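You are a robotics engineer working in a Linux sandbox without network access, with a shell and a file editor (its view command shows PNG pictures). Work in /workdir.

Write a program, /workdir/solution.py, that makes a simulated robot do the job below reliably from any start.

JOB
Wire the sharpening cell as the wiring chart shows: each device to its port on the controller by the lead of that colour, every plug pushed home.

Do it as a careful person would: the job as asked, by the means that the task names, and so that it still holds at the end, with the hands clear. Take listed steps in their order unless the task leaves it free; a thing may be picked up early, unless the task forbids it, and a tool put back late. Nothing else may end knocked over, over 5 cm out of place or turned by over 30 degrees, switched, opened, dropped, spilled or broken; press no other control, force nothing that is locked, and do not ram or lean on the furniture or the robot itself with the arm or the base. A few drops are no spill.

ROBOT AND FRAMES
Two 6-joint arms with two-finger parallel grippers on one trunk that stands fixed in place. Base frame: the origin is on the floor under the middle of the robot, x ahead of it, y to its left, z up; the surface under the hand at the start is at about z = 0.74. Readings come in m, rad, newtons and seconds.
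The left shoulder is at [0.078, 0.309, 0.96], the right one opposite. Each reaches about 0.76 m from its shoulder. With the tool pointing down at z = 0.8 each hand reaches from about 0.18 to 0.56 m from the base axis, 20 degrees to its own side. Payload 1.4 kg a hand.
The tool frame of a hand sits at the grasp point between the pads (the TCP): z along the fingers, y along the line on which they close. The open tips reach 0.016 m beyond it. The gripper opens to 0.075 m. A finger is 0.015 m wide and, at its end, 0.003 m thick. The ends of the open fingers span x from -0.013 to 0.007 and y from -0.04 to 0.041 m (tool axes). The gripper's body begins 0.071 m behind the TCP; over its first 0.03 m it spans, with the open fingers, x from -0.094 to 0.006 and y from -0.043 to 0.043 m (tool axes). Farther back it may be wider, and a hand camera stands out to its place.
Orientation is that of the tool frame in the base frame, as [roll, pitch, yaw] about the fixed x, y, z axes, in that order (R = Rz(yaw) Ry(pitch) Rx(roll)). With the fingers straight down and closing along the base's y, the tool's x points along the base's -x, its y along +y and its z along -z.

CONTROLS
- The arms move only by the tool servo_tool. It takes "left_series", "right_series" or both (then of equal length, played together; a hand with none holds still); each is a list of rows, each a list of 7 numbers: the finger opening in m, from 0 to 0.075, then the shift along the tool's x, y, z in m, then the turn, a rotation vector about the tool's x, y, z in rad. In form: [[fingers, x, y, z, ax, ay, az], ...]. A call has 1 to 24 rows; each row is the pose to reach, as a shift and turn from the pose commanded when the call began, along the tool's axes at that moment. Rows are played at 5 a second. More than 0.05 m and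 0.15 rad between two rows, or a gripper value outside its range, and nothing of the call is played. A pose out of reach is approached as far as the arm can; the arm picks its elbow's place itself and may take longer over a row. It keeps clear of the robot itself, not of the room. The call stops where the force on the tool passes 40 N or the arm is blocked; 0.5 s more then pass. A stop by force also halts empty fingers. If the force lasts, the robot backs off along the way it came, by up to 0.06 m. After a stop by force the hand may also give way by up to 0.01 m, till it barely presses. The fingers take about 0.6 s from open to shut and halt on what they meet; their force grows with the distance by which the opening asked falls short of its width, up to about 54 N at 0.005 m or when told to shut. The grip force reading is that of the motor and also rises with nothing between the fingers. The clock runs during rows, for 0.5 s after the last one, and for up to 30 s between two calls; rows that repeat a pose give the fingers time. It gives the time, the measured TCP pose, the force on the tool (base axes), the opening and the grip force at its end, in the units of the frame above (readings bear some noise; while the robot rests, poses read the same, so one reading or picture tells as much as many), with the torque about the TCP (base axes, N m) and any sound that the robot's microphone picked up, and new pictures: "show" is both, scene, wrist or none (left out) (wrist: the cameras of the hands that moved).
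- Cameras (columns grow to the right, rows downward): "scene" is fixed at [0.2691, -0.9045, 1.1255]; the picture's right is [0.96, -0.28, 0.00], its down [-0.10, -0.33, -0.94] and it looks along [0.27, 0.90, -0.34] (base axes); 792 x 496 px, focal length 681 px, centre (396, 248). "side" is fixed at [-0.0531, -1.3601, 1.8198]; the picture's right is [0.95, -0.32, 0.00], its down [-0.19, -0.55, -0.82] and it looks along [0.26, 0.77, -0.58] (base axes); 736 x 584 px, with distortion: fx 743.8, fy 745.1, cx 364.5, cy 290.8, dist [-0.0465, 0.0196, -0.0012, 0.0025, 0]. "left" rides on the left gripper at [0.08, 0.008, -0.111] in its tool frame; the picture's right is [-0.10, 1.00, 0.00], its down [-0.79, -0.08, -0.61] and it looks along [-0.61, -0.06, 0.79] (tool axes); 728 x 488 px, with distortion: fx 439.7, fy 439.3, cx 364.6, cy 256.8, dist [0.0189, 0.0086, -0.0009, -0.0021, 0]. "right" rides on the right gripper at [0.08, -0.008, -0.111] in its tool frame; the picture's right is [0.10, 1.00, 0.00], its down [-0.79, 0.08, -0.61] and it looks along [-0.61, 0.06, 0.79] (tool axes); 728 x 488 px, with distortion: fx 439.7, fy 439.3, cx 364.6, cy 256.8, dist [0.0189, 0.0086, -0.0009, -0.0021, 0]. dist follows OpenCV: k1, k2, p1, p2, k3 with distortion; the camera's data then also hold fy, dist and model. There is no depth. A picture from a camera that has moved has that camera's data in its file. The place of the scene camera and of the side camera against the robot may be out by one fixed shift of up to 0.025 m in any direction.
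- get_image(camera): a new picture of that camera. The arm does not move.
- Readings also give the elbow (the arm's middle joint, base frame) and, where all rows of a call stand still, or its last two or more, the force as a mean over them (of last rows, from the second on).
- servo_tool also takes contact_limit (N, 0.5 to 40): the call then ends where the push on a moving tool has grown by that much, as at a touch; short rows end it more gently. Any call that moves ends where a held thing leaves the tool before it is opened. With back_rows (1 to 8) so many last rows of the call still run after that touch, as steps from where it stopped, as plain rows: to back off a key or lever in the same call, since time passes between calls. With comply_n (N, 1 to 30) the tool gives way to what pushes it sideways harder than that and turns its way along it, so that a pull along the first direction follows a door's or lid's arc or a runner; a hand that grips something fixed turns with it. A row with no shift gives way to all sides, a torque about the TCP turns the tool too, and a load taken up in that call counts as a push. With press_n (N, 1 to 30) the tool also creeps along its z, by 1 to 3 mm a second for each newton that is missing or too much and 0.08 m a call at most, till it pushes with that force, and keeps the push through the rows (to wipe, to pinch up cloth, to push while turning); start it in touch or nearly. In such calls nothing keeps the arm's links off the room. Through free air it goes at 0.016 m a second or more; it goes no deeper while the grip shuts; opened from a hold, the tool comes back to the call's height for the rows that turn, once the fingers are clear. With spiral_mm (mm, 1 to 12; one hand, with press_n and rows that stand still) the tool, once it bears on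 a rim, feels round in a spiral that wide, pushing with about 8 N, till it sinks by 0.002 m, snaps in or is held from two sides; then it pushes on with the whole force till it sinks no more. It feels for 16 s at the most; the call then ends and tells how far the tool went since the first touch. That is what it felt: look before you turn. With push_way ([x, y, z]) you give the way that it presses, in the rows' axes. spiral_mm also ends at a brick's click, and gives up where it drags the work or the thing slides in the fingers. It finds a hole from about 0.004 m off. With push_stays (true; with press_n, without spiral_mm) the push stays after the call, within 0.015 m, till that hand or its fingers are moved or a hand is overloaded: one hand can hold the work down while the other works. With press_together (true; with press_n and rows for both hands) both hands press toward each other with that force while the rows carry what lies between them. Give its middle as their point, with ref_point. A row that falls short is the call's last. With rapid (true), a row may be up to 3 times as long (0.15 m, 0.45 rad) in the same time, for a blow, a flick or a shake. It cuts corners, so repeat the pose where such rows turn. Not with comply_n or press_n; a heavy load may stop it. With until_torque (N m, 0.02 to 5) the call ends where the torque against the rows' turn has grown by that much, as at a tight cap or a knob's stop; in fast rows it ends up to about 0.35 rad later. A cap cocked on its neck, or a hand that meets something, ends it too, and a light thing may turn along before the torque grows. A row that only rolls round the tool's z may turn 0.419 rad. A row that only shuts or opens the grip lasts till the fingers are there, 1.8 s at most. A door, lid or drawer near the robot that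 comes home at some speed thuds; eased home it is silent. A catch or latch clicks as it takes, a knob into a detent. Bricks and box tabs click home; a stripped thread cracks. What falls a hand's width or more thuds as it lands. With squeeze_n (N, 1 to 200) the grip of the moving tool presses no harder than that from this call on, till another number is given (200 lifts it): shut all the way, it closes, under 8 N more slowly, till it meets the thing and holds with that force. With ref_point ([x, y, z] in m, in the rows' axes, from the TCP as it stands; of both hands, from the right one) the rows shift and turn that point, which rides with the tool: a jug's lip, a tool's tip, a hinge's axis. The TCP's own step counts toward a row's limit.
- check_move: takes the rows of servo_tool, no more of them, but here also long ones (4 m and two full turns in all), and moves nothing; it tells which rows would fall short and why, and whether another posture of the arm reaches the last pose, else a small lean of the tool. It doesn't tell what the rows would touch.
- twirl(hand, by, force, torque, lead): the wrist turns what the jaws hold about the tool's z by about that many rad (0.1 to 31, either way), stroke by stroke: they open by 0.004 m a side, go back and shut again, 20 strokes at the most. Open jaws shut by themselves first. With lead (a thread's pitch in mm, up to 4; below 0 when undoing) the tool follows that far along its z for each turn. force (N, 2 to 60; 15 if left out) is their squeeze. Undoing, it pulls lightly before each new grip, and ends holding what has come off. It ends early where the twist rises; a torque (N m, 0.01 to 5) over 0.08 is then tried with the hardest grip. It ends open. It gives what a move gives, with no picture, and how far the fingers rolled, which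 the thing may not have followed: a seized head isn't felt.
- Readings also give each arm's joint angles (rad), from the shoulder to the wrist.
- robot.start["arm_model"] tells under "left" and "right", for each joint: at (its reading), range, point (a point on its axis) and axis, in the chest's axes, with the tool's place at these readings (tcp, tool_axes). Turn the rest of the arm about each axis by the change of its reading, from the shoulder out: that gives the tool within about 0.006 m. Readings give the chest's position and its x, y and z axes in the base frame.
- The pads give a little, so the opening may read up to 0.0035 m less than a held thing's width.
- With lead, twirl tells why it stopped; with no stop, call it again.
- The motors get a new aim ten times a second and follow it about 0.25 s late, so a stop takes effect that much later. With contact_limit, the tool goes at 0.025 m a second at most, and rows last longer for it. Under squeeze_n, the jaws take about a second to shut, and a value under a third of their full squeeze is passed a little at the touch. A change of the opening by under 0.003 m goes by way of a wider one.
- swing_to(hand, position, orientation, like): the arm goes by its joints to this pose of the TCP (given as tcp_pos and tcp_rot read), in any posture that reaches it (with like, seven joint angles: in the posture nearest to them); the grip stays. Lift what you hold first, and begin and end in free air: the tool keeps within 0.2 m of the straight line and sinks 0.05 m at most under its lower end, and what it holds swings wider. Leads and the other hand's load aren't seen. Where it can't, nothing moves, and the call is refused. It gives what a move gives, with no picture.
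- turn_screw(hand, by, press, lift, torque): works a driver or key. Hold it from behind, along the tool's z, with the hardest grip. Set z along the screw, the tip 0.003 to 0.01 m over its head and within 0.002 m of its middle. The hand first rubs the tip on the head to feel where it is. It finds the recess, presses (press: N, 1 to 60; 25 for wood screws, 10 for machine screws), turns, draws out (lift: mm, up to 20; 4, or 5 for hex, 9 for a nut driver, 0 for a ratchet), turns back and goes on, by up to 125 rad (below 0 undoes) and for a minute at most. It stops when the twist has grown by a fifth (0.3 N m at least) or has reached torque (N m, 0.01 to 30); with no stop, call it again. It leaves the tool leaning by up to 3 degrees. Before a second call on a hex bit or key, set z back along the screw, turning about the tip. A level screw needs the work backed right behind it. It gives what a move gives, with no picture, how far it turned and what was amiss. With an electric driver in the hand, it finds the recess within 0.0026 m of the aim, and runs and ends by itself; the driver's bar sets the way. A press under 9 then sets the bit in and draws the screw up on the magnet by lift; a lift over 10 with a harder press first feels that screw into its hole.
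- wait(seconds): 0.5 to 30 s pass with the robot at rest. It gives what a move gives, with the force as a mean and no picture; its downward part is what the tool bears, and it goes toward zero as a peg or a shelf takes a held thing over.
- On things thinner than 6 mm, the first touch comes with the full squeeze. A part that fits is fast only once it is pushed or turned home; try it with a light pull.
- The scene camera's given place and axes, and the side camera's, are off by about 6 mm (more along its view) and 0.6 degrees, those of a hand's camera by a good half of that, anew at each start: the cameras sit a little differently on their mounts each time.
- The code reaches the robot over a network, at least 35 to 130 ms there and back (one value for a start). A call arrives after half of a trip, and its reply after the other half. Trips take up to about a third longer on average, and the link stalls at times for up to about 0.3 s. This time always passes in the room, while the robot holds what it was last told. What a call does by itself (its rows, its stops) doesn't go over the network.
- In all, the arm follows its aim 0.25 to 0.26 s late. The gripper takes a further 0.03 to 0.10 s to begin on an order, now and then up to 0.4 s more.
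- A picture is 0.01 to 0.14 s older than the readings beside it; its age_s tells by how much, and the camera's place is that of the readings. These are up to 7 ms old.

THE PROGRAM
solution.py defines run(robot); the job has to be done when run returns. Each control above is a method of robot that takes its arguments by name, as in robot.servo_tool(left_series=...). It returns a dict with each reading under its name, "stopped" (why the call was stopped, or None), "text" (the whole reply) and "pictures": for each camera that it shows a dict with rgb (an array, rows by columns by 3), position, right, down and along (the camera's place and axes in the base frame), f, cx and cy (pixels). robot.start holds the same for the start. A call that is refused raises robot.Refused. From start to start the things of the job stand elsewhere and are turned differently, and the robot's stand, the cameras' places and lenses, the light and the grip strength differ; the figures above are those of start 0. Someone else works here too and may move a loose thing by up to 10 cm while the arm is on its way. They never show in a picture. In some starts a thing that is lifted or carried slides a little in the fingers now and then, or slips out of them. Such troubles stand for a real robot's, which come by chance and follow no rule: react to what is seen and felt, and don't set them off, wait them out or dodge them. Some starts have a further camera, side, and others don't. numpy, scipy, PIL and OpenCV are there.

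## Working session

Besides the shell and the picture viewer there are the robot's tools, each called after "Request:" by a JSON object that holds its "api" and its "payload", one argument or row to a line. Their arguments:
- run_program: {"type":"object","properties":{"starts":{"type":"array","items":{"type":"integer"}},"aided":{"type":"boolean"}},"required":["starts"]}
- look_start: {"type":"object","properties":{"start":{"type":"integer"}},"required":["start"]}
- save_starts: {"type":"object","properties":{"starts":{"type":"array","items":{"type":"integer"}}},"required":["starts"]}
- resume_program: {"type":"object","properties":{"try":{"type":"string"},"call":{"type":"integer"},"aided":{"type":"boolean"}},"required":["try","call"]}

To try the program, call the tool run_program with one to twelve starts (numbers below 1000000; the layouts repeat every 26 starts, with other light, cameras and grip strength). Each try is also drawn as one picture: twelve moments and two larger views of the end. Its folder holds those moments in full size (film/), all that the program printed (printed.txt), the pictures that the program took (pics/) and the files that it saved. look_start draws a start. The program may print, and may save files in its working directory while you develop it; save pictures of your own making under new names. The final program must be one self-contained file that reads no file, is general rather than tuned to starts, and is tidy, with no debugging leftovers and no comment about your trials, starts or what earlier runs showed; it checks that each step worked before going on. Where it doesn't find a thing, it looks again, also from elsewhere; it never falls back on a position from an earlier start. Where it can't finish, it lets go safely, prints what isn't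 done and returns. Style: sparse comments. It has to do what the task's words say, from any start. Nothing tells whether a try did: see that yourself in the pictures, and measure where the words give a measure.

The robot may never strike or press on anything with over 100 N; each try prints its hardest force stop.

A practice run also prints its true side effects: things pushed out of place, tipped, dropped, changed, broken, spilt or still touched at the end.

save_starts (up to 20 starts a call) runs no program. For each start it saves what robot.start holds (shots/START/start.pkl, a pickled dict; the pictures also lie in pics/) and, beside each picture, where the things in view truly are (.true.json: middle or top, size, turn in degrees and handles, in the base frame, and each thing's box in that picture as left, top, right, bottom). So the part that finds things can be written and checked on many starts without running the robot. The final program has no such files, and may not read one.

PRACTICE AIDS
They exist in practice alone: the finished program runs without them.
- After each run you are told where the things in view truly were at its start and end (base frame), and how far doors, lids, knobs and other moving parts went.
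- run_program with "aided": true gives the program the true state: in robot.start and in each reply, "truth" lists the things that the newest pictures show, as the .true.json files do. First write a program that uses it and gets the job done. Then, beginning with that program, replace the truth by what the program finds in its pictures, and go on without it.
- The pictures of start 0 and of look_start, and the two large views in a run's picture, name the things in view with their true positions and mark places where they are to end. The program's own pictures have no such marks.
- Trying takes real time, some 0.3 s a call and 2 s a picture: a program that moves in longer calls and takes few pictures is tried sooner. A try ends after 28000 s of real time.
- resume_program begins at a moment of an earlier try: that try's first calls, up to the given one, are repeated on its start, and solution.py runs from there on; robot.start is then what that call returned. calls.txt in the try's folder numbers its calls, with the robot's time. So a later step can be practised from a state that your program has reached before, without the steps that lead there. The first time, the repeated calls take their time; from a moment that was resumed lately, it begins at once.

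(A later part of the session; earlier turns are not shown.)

```bash
cd /workdir && cut -c1-150 runs/018_start1/log.txt | grep -v "in hand\|take\|low\|hover\|touch" | awk '/press/{printf "%s:%s ",$3,$4; next}{print}' | head -120 | sed 's/TRUE.*tilt/tilt/'
```

```text
  28 survey (0.406 -0.031) [3, 4] 12
  33 plan green 2 0.09909 (0.602 -0.166 0.746) (-0.901 0.434 -0.007) right True
  45 shut right [phi 115.1 psi 0 s 11.6 off 0.5 y 0.0] 0.0121 None
  47 meet right 1.72 (0.540 -0.078 0.905) (-0.348 -0.911 -0.222) [phi 35.0 psi -90 s -5.5 off 0.0 y 0.0]
  66 shut left [phi 35.1 psi -90 s -6.3 off -0.4 y 0.0] 0.0121 None
  72 insert green 2 left 0.22
  77 sight (-3.2 0.6 5.0) sunk -2.94 1.22 True tilt 2 yaw -29.0
  83 over (-0.5 -0.1 1.8)
  84 down (-2.1 0.0 -1.6)
2:-3.30 4:-7.12   87 sight (-0.2 0.6 -7.2) sunk 7.51 -0.38 False tilt 1 yaw -29.0
7:-9.74   89    ! servo_tool None {'heard': 'snap'}
10:-14.45 10:-14.58   91 sight (1.5 -0.7 -14.9) sunk 14.05 0.12 False tilt 1 yaw -29.0
 118 shut right [phi 114.8 psi 0 s 11.8 off 1.6 y 0.0] 0.012 None
 120 meet right 1.87 (0.451 -0.051 0.909) (-0.639 -0.735 -0.228) [phi 30.0 psi -90 s -7.5 off -0.0 y 0.0]
 141 shut left [phi 29.9 psi -90 s -7.1 off -1.5 y -0.0] 0.0123 None
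 152 sight (-1.4 -0.0 7.2) sunk -5.94 -0.17 True tilt 2 yaw 10.0
 156 over (-0.1 -0.2 2.8)
 157 down (-0.366 0.305 0.145)
2:-2.86 4:-6.83  160 sight (1.1 1.3 -7.1) sunk 6.20 -1.22 False tilt 1 yaw 10.0
7:-9.72  162    ! servo_tool None {'heard': 'snap'}
10:-14.47 10:-14.63  164 sight (2.4 1.7 -14.6) sunk 12.95 -1.40 False tilt 1 yaw 10.0
 176 plan blue CAM 0.14 (0.584 0.178 0.745) (-0.145 0.989 -0.001) left True
 189 shut left [phi 125.0 psi 0 s 10.9 off 1.5 y -0.0] 0.0156 None
 191 meet left 1.25 (0.457 0.144 0.933) (-0.728 0.678 -0.103) [phi 35.0 psi 90 s -4.5 off -0.0 y 0.0]
 216 shut right [phi 34.6 psi 90 s -4.7 off 0.4 y 0.0] 0.0092 None
 222 insert blue CAM right 0.21
 227 sight (-0.4 -3.5 6.8) sunk -6.24 3.47 True tilt 0 yaw -180.0
 233 over (-0.9 -0.6 2.2)
 234 down (-0.1 -0.4 -1.5)
2:-4.53 4:-5.50  237 sight (1.2 -0.1 -5.5) sunk 4.79 0.17 False tilt 1 yaw -180.0
7:-6.68 10:-11.90  240    ! servo_tool None {'heard': 'snap'}
13:-17.19 10:-16.50  242 sight (-1.0 0.6 -17.0) sunk 17.38 -0.79 False tilt 1 yaw 180.0
 258 plan red MOTOR 0.25 (0.559 -0.276 0.746) (-0.998 -0.065 0.003) right True
 271 shut right [phi 110.0 psi 0 s 12.3 off 0.9 y 0.0] 0.0118 None
 273 meet right 3.70 (0.512 -0.198 0.921) (-0.513 -0.858 -0.025) [phi 35.0 psi -90 s -5.5 off 0.0 y 0.0]
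 295 shut left [phi 35.3 psi -90 s -6.9 off -0.4 y 0.0] 0.0122 None
 301 insert red MOTOR left 0.28
 306 sight (-0.7 1.1 7.7) sunk -6.92 -0.50 True tilt 2 yaw -31.0
 312 over (0.0 -0.4 3.4)
 313 down (-1.6 0.1 0.1)
2:-0.63 4:-2.31  316 sight (0.5 -0.2 -2.9) sunk 2.59 -0.14 False tilt 3 yaw -31.0
 318 sight (0.2 0.2 -2.7) sunk 2.63 -0.32 False tilt 3 yaw -31.0
 323 over (-0.4 -0.3 2.3)
 324 down (0.4 2.0 -1.4)
2:-1.70 4:-3.73  327 sight (2.5 -1.3 -4.3) sunk 2.79 -0.21 False tilt 3 yaw -31.0
 329 sight (0.5 -0.1 -1.3) sunk 1.03 -0.20 False tilt 2 yaw -31.0
 335 over (-0.8 -0.7 2.7)
 336 down (-0.6 -1.4 -0.0)
2:-2.58 4:-4.97  339 sight (4.5 -2.8 -5.7) sunk 2.85 -0.18 False tilt 3 yaw -31.0
 341 sight (0.8 -2.0 1.0) sunk -2.06 1.24 False tilt 2 yaw -32.0
 347 over (-1.4 1.3 0.3)
 348 down (-1.0 1.6 -0.6)
2:-2.47 4:-2.98  351 sight (2.3 -2.1 -3.5) sunk 1.80 0.49 False tilt 2 yaw -32.0
 353 sight (1.1 -2.2 -1.0) sunk -0.20 1.25 False tilt 2 yaw -32.0
 359 over (0.1 -0.3 2.6)
 360 down (-1.4 2.7 -2.4)
2:-4.78 4:-5.05  363 sight (2.3 -2.1 -5.3) sunk 3.49 0.50 False tilt 2 yaw -32.0
 365 sight (-0.3 -0.6 -1.9) sunk 1.80 0.69 False tilt 2 yaw -32.0
 371 over (-0.7 0.7 2.1)
 372 down (-1.4 -1.4 1.0)
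2:-4.58 4:-6.94  375 sight (7.1 -4.7 -7.0) sunk 2.21 -0.19 False tilt 3 yaw -32.0
 377 sight (5.4 -3.4 -3.6) sunk -0.24 -0.39 False tilt 2 yaw -32.0
 383 over (-0.1 0.4 2.2)
 384 down (-0.083 0.954 -0.668)
2:-5.19 4:-5.78  387 sight (0.7 -1.9 -5.9) sunk 4.93 1.17 False tilt 2 yaw -33.0
7:-6.97 10:-7.43 13:-8.04  391    ! servo_tool stopped in row 5 (left hand): the arm was blocked; the commanded pose is now the measured one {}
16:-3.70  392    ! servo_tool stopped in row 16 (left hand): the arm was blocked; the commanded pose is now the measured one {}
20:-3.97  393    ! servo_tool stopped in row 16 (left hand): the arm was blocked; the commanded pose is now the measured one {}
24:-3.42  394    ! servo_tool stopped in row 16 (left hand): the arm was blocked; the commanded pose is now the measured one {}
28:-3.61  395 sight (3.0 -3.6 -3.7) sunk 1.15 1.29 False tilt 2 yaw -32.0
 397 sight (-1.7 -0.7 -2.2) sunk 2.80 1.55 False tilt 1 yaw -33.0
 403 over (0.6 0.0 2.5)
 404 down (-0.2 2.1 -0.8)
2:-4.86 4:-5.35  407 sight (8.3 -2.2 -5.4) sunk 0.73 -3.22 False tilt 2 yaw -33.0
 409 sight (6.5 0.6 -4.3) sunk 1.39 -4.40 True tilt 1 yaw -33.0
 409 SETBACK the red plug did not go into MOTOR
 426 plan red MOTOR 0.11 (0.542 -0.108 0.746) (-0.176 -0.984 0.008) right True
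 443 shut right [phi 115.3 psi 0 s 6.4 off 1.1 y -0.0] 0.0123 None
 445 meet right 4.75 (0.452 -0.135 0.893) (-0.748 -0.654 -0.111) [phi 40.0 psi -90 s -7.5 off -0.0 y 0.0]
 468 shut left [phi 39.8 psi -90 s -7.4 off -0.3 y -0.0] 0.0122 None
 474 insert red MOTOR left 0.64
 479 sight (-3.3 5.6 3.4) sunk -0.25 -1.75 False tilt 1 yaw -40.0
 485 over (-0.1 1.8 1.5)
 486 down (0.4 2.5 0.5)
2:-1.70 4:-3.42  489 sight (-0.0 -0.8 -3.9) sunk 3.64 0.62 False tilt 4 yaw -40.0
7:-5.88  491    ! servo_tool stopped in row 6 (left hand): the arm was blocked; the commanded pose is now the measured one {'heard': 'snap'}
10:-7.75 10:-10.60  493 sight (1.2 3.1 -11.6) sunk 12.13 -2.90 False tilt 5 yaw -40.0
 522 SETBACK the right arm cannot reach a pose
```

```bash
cd /workdir && wc -l src/*.py
```

```text
  157 src/a_kin.py
  212 src/b_vision.py
  195 src/c_calib.py
   93 src/d_room.py
  215 src/e_arm.py
  148 src/f_plan.py
   58 src/g_find.py
  324 src/h_job.py
   77 src/x_dev.py
    3 src/y_1.py
   24 src/y_2.py
 1506 total
```

```bash
cd /workdir && cat src/a_kin.py src/d_room.py src/e_arm.py
```

```text
import numpy as np
import cv2
from scipy.spatial import cKDTree
from scipy.spatial.transform import Rotation as Rot

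JOINTS = [0, 1, 3, 4, 5, 6]
DOWN = np.diag([-1.0, 1.0, -1.0])
EX, EY, EZ = np.eye(3)
DEG = np.pi / 180


def norm(v):
    return float(np.linalg.norm(v))


def unit(v):
    return np.asarray(v, float) / (norm(v) + 1e-12)


def rot(w):
    return cv2.Rodrigues(np.asarray(w, float).reshape(3))[0]


def rotvec(R):
    return Rot.from_matrix(R).as_rotvec()


def turns(axis, angles):
    angles = np.asarray(angles, float)
    return Rot.from_rotvec(np.outer(angles.ravel(), axis)).as_matrix().reshape(angles.shape + (3, 3))


def frame(R, p):
    R, p = np.asarray(R), np.asarray(p)
    T = np.zeros(np.broadcast_shapes(R.shape[:-2], p.shape[:-1]) + (4, 4))
    T[..., :3, :3], T[..., :3, 3], T[..., 3, 3] = R, p, 1
    return T


def shifted(T, d):
    return frame(T[..., :3, :3], T[..., :3, 3] + d)


def backed(T, distance):
    return shifted(T, -distance * T[..., :3, 2])


def inv(T):
    R = np.swapaxes(T[..., :3, :3], -1, -2)
    return frame(R, -(R @ T[..., :3, 3:])[..., 0])


def apply(T, p):
    p = np.asarray(p, float)
    return p @ np.swapaxes(T[..., :3, :3], -1, -2) + (T[..., None, :3, 3] if p.ndim > 1 else T[..., :3, 3])


def wrap(a):
    return (a + np.pi) % (2 * np.pi) - np.pi


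def squared(M):
    u, _, vt = np.linalg.svd(M)
    return u @ vt


def between(A, B, s):
    R = rot(s * rotvec(B[:3, :3] @ A[:3, :3].T)) @ A[:3, :3]
    return frame(R, A[:3, 3] + s * (B[:3, 3] - A[:3, 3]))


def apart(A, B):
    return norm(A[:3, 3] - B[:3, 3]), norm(rotvec(A[:3, :3] @ B[:3, :3].T))


def attitude(yaw=0.0, lean=0.0, side=0.0):
    """Fingers down, leaned away from the camera's side, then sideways, then turned about the vertical."""
    return turns(EZ, yaw) @ turns(EX, side) @ turns(-EY, lean) @ DOWN


class Chain:
    """Kinematics of one arm in the base frame."""

    def __init__(self, model, chest):
        self.q0 = np.array(model['at'])[JOINTS]
        self.lo, self.hi = np.array(model['range'])[JOINTS].T
        self.point = np.array(model['point'])[JOINTS] + chest
        self.axis = np.array([unit(a) for a in np.array(model['axis'])[JOINTS]])
        self.T0 = frame(squared(np.array(model['tool_axes']).T), np.array(model['tcp']) + chest)
        self.square = np.array([0, 0, 1, 1, 1, 0]) * np.pi / 2
        T, p, a = self.links(self.square)
        self.signs = np.sign([a[0, 2], a[4, 0], a[5, 2]])
        self.foot = p[0, :2]
        wrist = np.array([p[5, 0], p[5, 1], p[4, 2]])
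        self.wrist = apply(inv(T), wrist)
        self.drop = p[3, 2] - p[4, 2]
        self.shoulder = np.array([p[1, 0] - p[0, 0], p[1, 2]])
        self.upper, self.fore = norm(p[2] - p[1]), norm(p[3] - p[2])
        self.crook = np.arctan2(p[3, 0] - p[2, 0], p[3, 2] - p[2, 2])
        self.lo[2] = max(self.lo[2], np.pi / 2 - self.crook + 0.2)

    def links(self, q):
        R, p = np.eye(3), np.zeros(3)
        points, axes = np.zeros((6, 3)), np.zeros((6, 3))
        for i in range(6):
            points[i], axes[i] = R @ self.point[i] + p, R @ self.axis[i]
            R = R @ rot(self.axis[i] * (q[i] - self.q0[i]))
            p = points[i] - R @ self.point[i]
        return frame(R, p) @ self.T0, points, axes

    def fk(self, q):
        return self.links(q)[0]

    def jacobian(self, q):
        T, points, axes = self.links(q)
        return T, np.vstack([np.cross(axes, T[:3, 3] - points).T, axes.T])

    def ik(self, T):
        """Elbow-up joint angles for one pose or many, limits unchecked; NaN beyond the arm's length."""
        w = apply(T, self.wrist)
        dx, dy = w[..., 0] - self.foot[0], w[..., 1] - self.foot[1]
        yaw = np.arctan2(dy, dx)
        M = turns(-EZ, yaw) @ T[..., :3, :3] @ DOWN
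        pitch, side = np.arctan2(M[..., 0, 2], M[..., 2, 2]), np.arcsin(np.clip(-M[..., 1, 2], -1, 1))
        roll = np.arctan2(M[..., 1, 0], M[..., 1, 1])
        r = np.hypot(dx, dy) + self.drop * np.sin(pitch) - self.shoulder[0]
        z = w[..., 2] + self.drop * np.cos(pitch) - self.shoulder[1]
        c = (r * r + z * z - self.upper ** 2 - self.fore ** 2) / (2 * self.upper * self.fore)
        bend = np.arccos(np.where(np.abs(c) < 0.975, c, np.nan))
        lift = np.arctan2(r, z) - np.arctan2(self.fore * np.sin(bend), self.upper + self.fore * c)
        elbow = bend - self.crook
        s = self.signs
        return self.square + np.stack([s[0] * yaw, lift, elbow, pitch - lift - elbow, s[1] * side, s[2] * roll], -1)

    def skeleton(self, q):
        """For many postures: the tool's pose, and the places of the elbow and the two wrist joints."""
        yaw, lift, elbow, pitch, side, roll = (q - self.square).T
        yaw, side, roll, pitch = yaw * self.signs[0], side * self.signs[1], roll * self.signs[2], pitch + lift + elbow
        angles = np.c_[lift, lift + elbow + self.crook, pitch]
        lengths = [self.upper, self.fore, -self.drop]
        r = self.shoulder[0] + np.cumsum(np.sin(angles) * lengths, 1)
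        z = self.shoulder[1] + np.cumsum(np.cos(angles) * lengths, 1)
        points = np.stack([self.foot[0] + r * np.cos(yaw)[:, None], self.foot[1] + r * np.sin(yaw)[:, None], z], -1)
        R = turns(EZ, yaw) @ turns(EY, pitch) @ turns(EX, side) @ turns(EZ, roll) @ DOWN
        return frame(R, points[:, 2] - R @ self.wrist), points

    def margin(self, q):
        return np.nan_to_num(np.minimum(q - self.lo, self.hi - q).min(-1), nan=-1.0)

    def weight_torque(self, q):
        T, p, a = self.links(q)
        parts = [(1.3, (p[1] + p[2]) / 2, 1), (1.0, (p[2] + p[3]) / 2, 2), (1.2, apply(T, [-0.044, 0, -0.15]), 5)]
        tau = np.zeros(6)
        for mass, centre, last in parts:
            d = centre - p[:last + 1]
            tau[:last + 1] += 9.8 * mass * (d[:, 0] * a[:last + 1, 1] - d[:, 1] * a[:last + 1, 0])
        return tau
PAD = np.array([0.001, 0, 0.0095])
CRUISE = 0.915
# Blocks that stand on the table, in the row's frame: x from, x to, y from, y to, top.
FIXTURES = np.array([[-0.032, 0.048, -0.13, 0.13, TOP]]
                    + [[-0.035, 0.085, y - 0.0425, y + 0.0425, TOP] for y in (0.32, 0.2, -0.2, -0.32)]
                    + [[0.04, 0.076, -0.218, -0.182, 0.868], [0.035, 0.08, -0.35, -0.29, 0.795],
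                       [0.05, 0.07, 0.175, 0.225, 0.815], [0.046, 0.085, 0.304, 0.336, 0.853],
                       [0.031, 0.05, 0.309, 0.331, 0.836], [-1.0, 1.0, 0.62, 1.0, 2.0]])
STAND = np.array([-1.0, 0.168, -0.43, 0.43, 0.853])
CHART = np.array([0.335, -0.235, 0.21])
CHART_FACE = unit([-0.30, 0, 0.155])


def held(phi, psi, s):
    """A plug's pose in the tool: tipped by phi from the fingers' way, rolled by psi, gripped s ahead of its middle."""
    R = turns(EY, phi) @ turns(EZ, psi)
    return frame(R, PAD - np.asarray(s)[..., None] * R[..., :3, 2])


def grip_of(H):
    """The tipping angle of a held plug, and where along it the pads lie."""
    return float(np.arctan2(H[0, 2], H[2, 2])), float((PAD - H[:3, 3]) @ H[:3, 2])


def finger_balls(opening, depths):
    balls = []
    for depth in depths:
        r = (0.003 + 0.25 * depth) / 2
        flat, sloped = 0.006 - r, -0.003 - 0.75 * depth + 1.25 * r
        for x in np.linspace(flat, sloped, 3 if depth < 0.03 else 4):
            balls += [[x, way * (opening / 2 + r), 0.016 - depth, r] for way in (-1, 1)]
    return balls


def hand_balls(side, opening, fine=False):
    """Spheres (x, y, z, radius) that stand for a hand, in its tool frame."""
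    depths = ((0.0018, 0.0045, 0.008, 0.012, 0.017, 0.023, 0.031, 0.041, 0.053, 0.067, 0.08) if fine
              else (0.0018, 0.011, 0.025, 0.045, 0.07))
    body = [[x, y, -0.086, 0.019] for x in (-0.078, -0.044, -0.01) for y in (-0.03, 0, 0.03)]
    return np.array(finger_balls(opening, depths) + body + [
        [-0.044, 0, -0.125, 0.037], [-0.044, 0, -0.166, 0.05], [0.005, 0, -0.135, 0.016], [0.042, 0, -0.125, 0.014],
        [0.08, 0.008 * side, -0.111, 0.021]])


def hand_lumps(side):
    return np.array([[-0.005, 0, -0.005, 0.022], [-0.025, 0, -0.04, 0.038], [-0.044, 0, -0.09, 0.066],
                     [-0.044, 0, -0.166, 0.052], [0.03, 0, -0.128, 0.025], [0.08, 0.008 * side, -0.111, 0.023]])


def placed(T, balls):
    centres = apply(T, balls[:, :3])
    return np.concatenate([centres, np.broadcast_to(balls[:, 3:], centres.shape[:-1] + (1,))], -1)


def gaps(a, b):
    """Distances between all spheres of two sets."""
    square = ((a[..., :3] ** 2).sum(-1)[..., None] + (b[..., :3] ** 2).sum(-1)[..., None, :]
              - 2 * a[..., :3] @ np.swapaxes(b[..., :3], -1, -2))
    return np.sqrt(np.maximum(square, 0)) - a[..., 3:] - b[..., None, :, 3]


class Room:
    """What the hands must keep clear of."""

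    def __init__(self, cal):
        self.cal = cal
        self.plugged = set()

    def blocks(self):
        if self.cal.place is None:
            return np.array([STAND, [0.2, 1.0, -1.0, 1.0, 0.87]])
        plugs = [[-0.009, 0.009, SOCKETS[name] - 0.009, SOCKETS[name] + 0.009, TOP + 0.045] for name in self.plugged]
        return np.vstack([np.vstack([FIXTURES] + plugs) + np.r_[np.repeat(self.cal.place, 2), 0], STAND])

    def clearance(self, balls):
        """How far each sphere is from the things on the table, the stand and the wall."""
        x, y, z, r = np.moveaxis(balls, -1, 0)
        nearest = np.full(x.shape, 1.0)
        for x0, x1, y0, y1, top in self.blocks():
            dx, dy, dz = np.maximum(x0 - x, x - x1), np.maximum(y0 - y, y - y1), z - top
            outside = np.sqrt(np.maximum(dx, 0) ** 2 + np.maximum(dy, 0) ** 2 + np.maximum(dz, 0) ** 2)
            nearest = np.minimum(nearest, outside + np.minimum(np.maximum(np.maximum(dx, dy), dz), 0))
        if self.cal.place is not None:
            x, y = x - self.cal.place[0], y - self.cal.place[1]
            face = (x - CHART[0]) * CHART_FACE[0] + (z - TABLE) * CHART_FACE[2]
            nearest = np.minimum(nearest, np.maximum(np.maximum(face, z - 1.05), np.maximum(CHART[1] - y, y - CHART[2])))
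        return nearest - r

    def level(self, place):
        """The height of what lies under a place."""
        x0, x1, y0, y1, top = self.blocks().T
        under = (x0 < place[0]) & (place[0] < x1) & (y0 < place[1]) & (place[1] < y1) & (top <= TOP)
        return TOP if under.any() else TABLE
OPEN = 0.075
FRICTION = np.array([0.0055, 0.018, 0.015, 0.0095, 0.012, 0.011])
STIFFNESS = np.array([80.0, 80, 80, 10, 10, 10])


class Setback(Exception):
    """A step did not work out; the job may try again."""


class Arm:
    """One arm, driven through its joints' friction. Poses are true ones, by the calibration."""

    def __init__(self, robot, hand, chain, room):
        self.robot, self.hand, self.chain, self.room, self.cal = robot, hand, chain, room, room.cal
        self.other = self.plug = None
        self.side = 1 if hand == 'left' else -1
        self.q, self.way = chain.q0.copy(), np.zeros(6)
        self.aim, self.aim_q = chain.fk(chain.q0), chain.q0.copy()
        self.slack = np.array([-FRICTION, FRICTION])
        self.opening = OPEN
        self.read(robot.start)

    def read(self, reply):
        hand = self.hand
        q = np.array(reply[hand + '_joint angles'])[JOINTS]
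        T, J = self.chain.jacobian(q)
        R = Rot.from_euler('xyz', reply[hand + '_tcp_rot']).as_matrix()
        trust = np.array([1 / 0.00015] * 3 + [1 / 0.001] * 3)
        e = np.r_[reply[hand + '_tcp_pos'] - T[:3, 3], rotvec(R @ T[:3, :3].T)] * trust
        J = J * trust[:, None]
        q = q + np.linalg.solve(J.T @ J + np.eye(6) / 0.0008 ** 2, J.T @ e)
        self.way = np.where(np.abs(q - self.q) > 0.003, np.clip((self.aim_q - q) / 0.005, -1, 1), self.way)
        self.q, self.reply = q, reply
        self.gap, self.force = reply[hand + '_finger_gap'], np.array(reply[hand + '_wrist_force'])

    @property
    def T(self):
        return self.cal.tool(self.hand, self.q, self.way)

    def joints(self, T, margin=0.03):
        q = self.cal.joints(self.hand, T)
        return q if self.chain.margin(q) > margin else None

    def postures(self, T):
        return self.chain.ik(inv(self.cal.foot(self.hand)) @ T) - self.cal.x[self.hand][:6]

    def lumps(self, q):
        """For many postures: the tool's pose, and spheres round the hand and the forearm."""
        T, points = self.chain.skeleton(q + self.cal.x[self.hand][:6])
        foot = self.cal.foot(self.hand)
        T, points = foot @ T, apply(foot, points)
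        forearm = points[:, :1] + np.linspace(0, 1, 4)[:, None] * (points[:, 1:2] - points[:, :1])
        return T, np.concatenate([placed(T, hand_lumps(self.side)), np.insert(forearm, 3, 0.05, axis=2)], 1)

    def clearance(self, q):
        T, lumps = self.lumps(q)
        parts = np.concatenate([placed(T, hand_balls(self.side, self.opening)[::3]), lumps[:, 3:]], 1)
        if self.plug is not None:
            parts = np.concatenate([parts, placed(T @ self.plug, np.array([[0, 0, 0.02, 0.012]]))], 1)
        room = np.minimum(self.room.clearance(parts), parts[..., 2] - parts[..., 3] - TABLE)
        return np.minimum(room.min(1), gaps(lumps, self.other.lumps(self.other.q[None])[1]).min((1, 2)))

    def column(self, q, level=CRUISE):
        """Postures that lead from q straight up to a level, the hand leaning where the joints need it."""
        path = [q]
        for _ in range(12):
            T, J = self.chain.jacobian(path[-1])
            rise = min(level - (self.cal.foot(self.hand) @ T)[2, 3], 0.025)
            if rise < 0.005:
                break
            J = J * np.array([1, 1, 1, 0.06, 0.06, 0.06])[:, None]
            free = np.ones(6, bool)
            for _ in range(2):
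                step = np.linalg.solve((J * free).T @ (J * free) + 1e-4 * np.eye(6), (J * free)[2] * rise)
                free &= ~((path[-1] + step < self.chain.lo + 0.05) & (step < 0)
                          | (path[-1] + step > self.chain.hi - 0.05) & (step > 0))
            path.append(path[-1] + step * free)
        return path

    def route(self, start, goal):
        """Two postures by way of which the arm gets from start to goal without touching anything."""
        rng = np.random.default_rng(0)
        need = min(0.025, self.clearance(np.array([start, goal])).min() - 0.002)
        share = np.linspace(0, 1, 9)[:-1, None]
        for spread, count in ((0, 1), (0.1, 80), (0.2, 120), (0.35, 200), (0.6, 300)):
            vias = start + np.outer([1 / 3, 2 / 3], goal - start) + spread * rng.normal(size=(count, 2, 6))
            vias = np.clip(vias, self.chain.lo + 0.04, self.chain.hi - 0.04)
            stops = np.insert(vias, [0, 2], [start, goal], axis=1)
            paths = (stops[:, :-1, None] + share * np.diff(stops, axis=1)[:, :, None]).reshape(-1, 6)
            places = self.lumps(paths)[0][:, :3, 3].reshape(count, -1, 3)
            cost = (np.linalg.norm(np.diff(places, axis=1), axis=2).sum(1)
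                    + 0.05 * np.linalg.norm(np.diff(stops, axis=1), axis=2).sum(1))
            cost[self.clearance(paths).reshape(count, -1).min(1) < need] = np.inf
            cost[places[..., 2].min(1) < places[0, [0, -1], 2].min() - 0.03] = np.inf
            if np.isfinite(cost.min()):
                return list(vias[cost.argmin()])
        raise Setback('the %s arm finds no free way' % self.hand)

    def travel(self, goal, pace=0.035):
        """Goes up, over and down to a pose."""
        q = self.joints(goal, 0.0)
        if q is None:
            raise Setback('the %s arm cannot reach a pose' % self.hand)
        up, down = self.column(self.q), self.column(q)[::-1]
        if self.follow(up[1:] + self.route(up[-1], down[0]) + down, pace):
            raise Setback('the %s arm was stopped on its way' % self.hand)

    def play(self, aims, **options):
        """Plays joint aims as rows; returns why the robot stopped, or None."""
        for first in range(0, len(aims), 16):
            poses = [self.chain.fk(q) for q in aims[first:first + 16]]
            rows = [[self.opening, *D[:3, 3], *rotvec(D[:3, :3])] for D in (inv(self.aim) @ T for T in poses)]
            reply = self.robot.servo_tool(**{self.hand + '_series': [[float(v) for v in row] for row in rows]},
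                                          **options)
            self.aim, self.aim_q = poses[-1], aims[first + len(poses) - 1]
            self.read(reply)
            if reply['stopped']:
                if 'commanded pose is now the measured' in reply['text']:
                    self.aim, self.aim_q = self.chain.fk(self.q), self.q.copy()
                return reply['stopped']
        return None

    def steps(self, start, end, pace):
        """Joint values from start to end, so close that no row passes the pace (m) or the turning limit."""
        count = 1
        while True:
            qs = [start + (end - start) * k / count for k in range(count + 1)]
            poses = [self.chain.fk(q) for q in qs]
            worst = max(max(d / pace, a / min(0.13, 6 * pace)) for d, a in map(apart, poses, poses[1:]))
            if worst <= 1:
                return qs[1:]
            count = max(count + 1, int(np.ceil(count * worst)))

    def follow(self, path, pace=0.03, **options):
        """Goes through motor angles, leading each joint by its friction."""
        aims, last, aim = [], self.q, self.aim_q
        for goal in path:
            for q in self.steps(last, goal, pace):
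                way = np.sign(q - last) * (np.abs(goal - last) > 0.001)
                ahead = q + np.where(way > 0, self.slack[1], np.where(way < 0, self.slack[0], self.slack.mean(0)))
                aims += self.steps(aim, np.clip(ahead, self.chain.lo + 0.002, self.chain.hi - 0.002), 0.045)
                last, aim = q, aims[-1]
        before = self.q
        stopped = self.play(aims + [aim], **options)
        if not stopped:
            lag = aim - self.q
            for side, sign in enumerate((-1, 1)):
                moved = (way == sign) & (sign * (self.q - before) > 0.002) & (np.abs(lag) < 2.2 * FRICTION)
                self.slack[side] = np.where(moved, 0.6 * self.slack[side] + 0.4 * lag, self.slack[side])
                self.slack[side] = 0.9 * self.slack[side] + 0.1 * sign * FRICTION
        return stopped

    def line(self, goal, start=None):
        """Motor angles along the straight way to a pose, or None."""
        start = self.T if start is None else start
        d, a = apart(start, goal)
        count = int(np.ceil(max(d / 0.025, a / 0.2, 1)))
        path = [self.joints(between(start, goal, k / count), 0.0) for k in range(1, count + 1)]
        return None if any(q is None for q in path) else path

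    def move(self, goal, pace=0.03, within=None, **options):
        path = self.line(goal)
        if path is None:
            raise Setback('the %s arm cannot reach a pose' % self.hand)
        stopped = self.follow(path, pace, **options)
        if within and not stopped:
            stopped = self.settle(goal, within)
        return stopped

    def settle(self, goal, within, point=(0, 0, 0.01), tries=5):
        """Nudges the joints until a point of the tool is where the goal pose has it."""
        for _ in range(tries):
            T = self.T
            miss = apply(goal, point) - apply(T, point)
            twist = rotvec(goal[:3, :3] @ T[:3, :3].T)
            if VERBOSE[0]: say('  settle', miss * 1e3, 'lag', self.aim_q - self.q, 'q', self.q, self.force)  #D
            if norm(miss) < within and norm(twist) < 1.5 * DEG:
                break
            _, p, a = self.chain.links(self.q)
            J = np.vstack([np.cross(a, apply(T, point) - p).T, 0.03 * a.T])
            e = np.r_[miss, 0.03 * twist]
            cost = np.array([1, 1.5, 1.2, 0.6, 0.6, 0.3]) * 0.03
            free = np.ones(6, bool)
            for _ in range(3):
                step = np.linalg.solve((J * free).T @ (J * free) + np.diag(cost ** 2) * 0.1, (J * free).T @ e)
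                free &= np.abs(step) > 0.0012
            step *= free
            lag = self.aim_q - self.q
            edge = np.where(step > 0, self.slack[1], self.slack[0])
            taut = (lag * step > 0) & (np.abs(lag) > 0.6 * np.abs(edge))
            aim = self.q + step + np.where(free, np.where(taut, 0.3 * edge + 0.7 * lag, edge), 0.7 * lag)
            stopped = self.play(self.steps(self.aim_q, aim, 0.045) + [aim])
            if stopped:
                return stopped
        return None

    def press(self, force, point, ahead=0.002):
        """Bears straight down with a point of the tool."""
        T, p, a = self.chain.links(self.q)
        J = np.vstack([np.cross(a, apply(T, point) - p).T, a.T])
        step = np.linalg.solve(J, [0, 0, -ahead, 0, 0, 0])
        lead = np.where(step > 0, self.slack[1], self.slack[0]) * np.minimum(np.abs(step) / (0.5 * ahead), 1)
        aim = self.q + step + lead - J[2] * force / STIFFNESS
        return self.play(self.steps(self.aim_q, aim, 0.008) + [aim] * 2)

    def grip(self, opening, rows=2, **options):
        self.opening = opening
        return self.play([self.aim_q] * rows, **options)

    def look(self):
        view = View(self.robot.get_image(camera=self.hand)['pictures'][self.hand])
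        view.hand, view.q, view.way = self.hand, self.q.copy(), self.way.copy()
        self.cal.locate(view)
        view.call = CALLS[0]  #D
        return view
```

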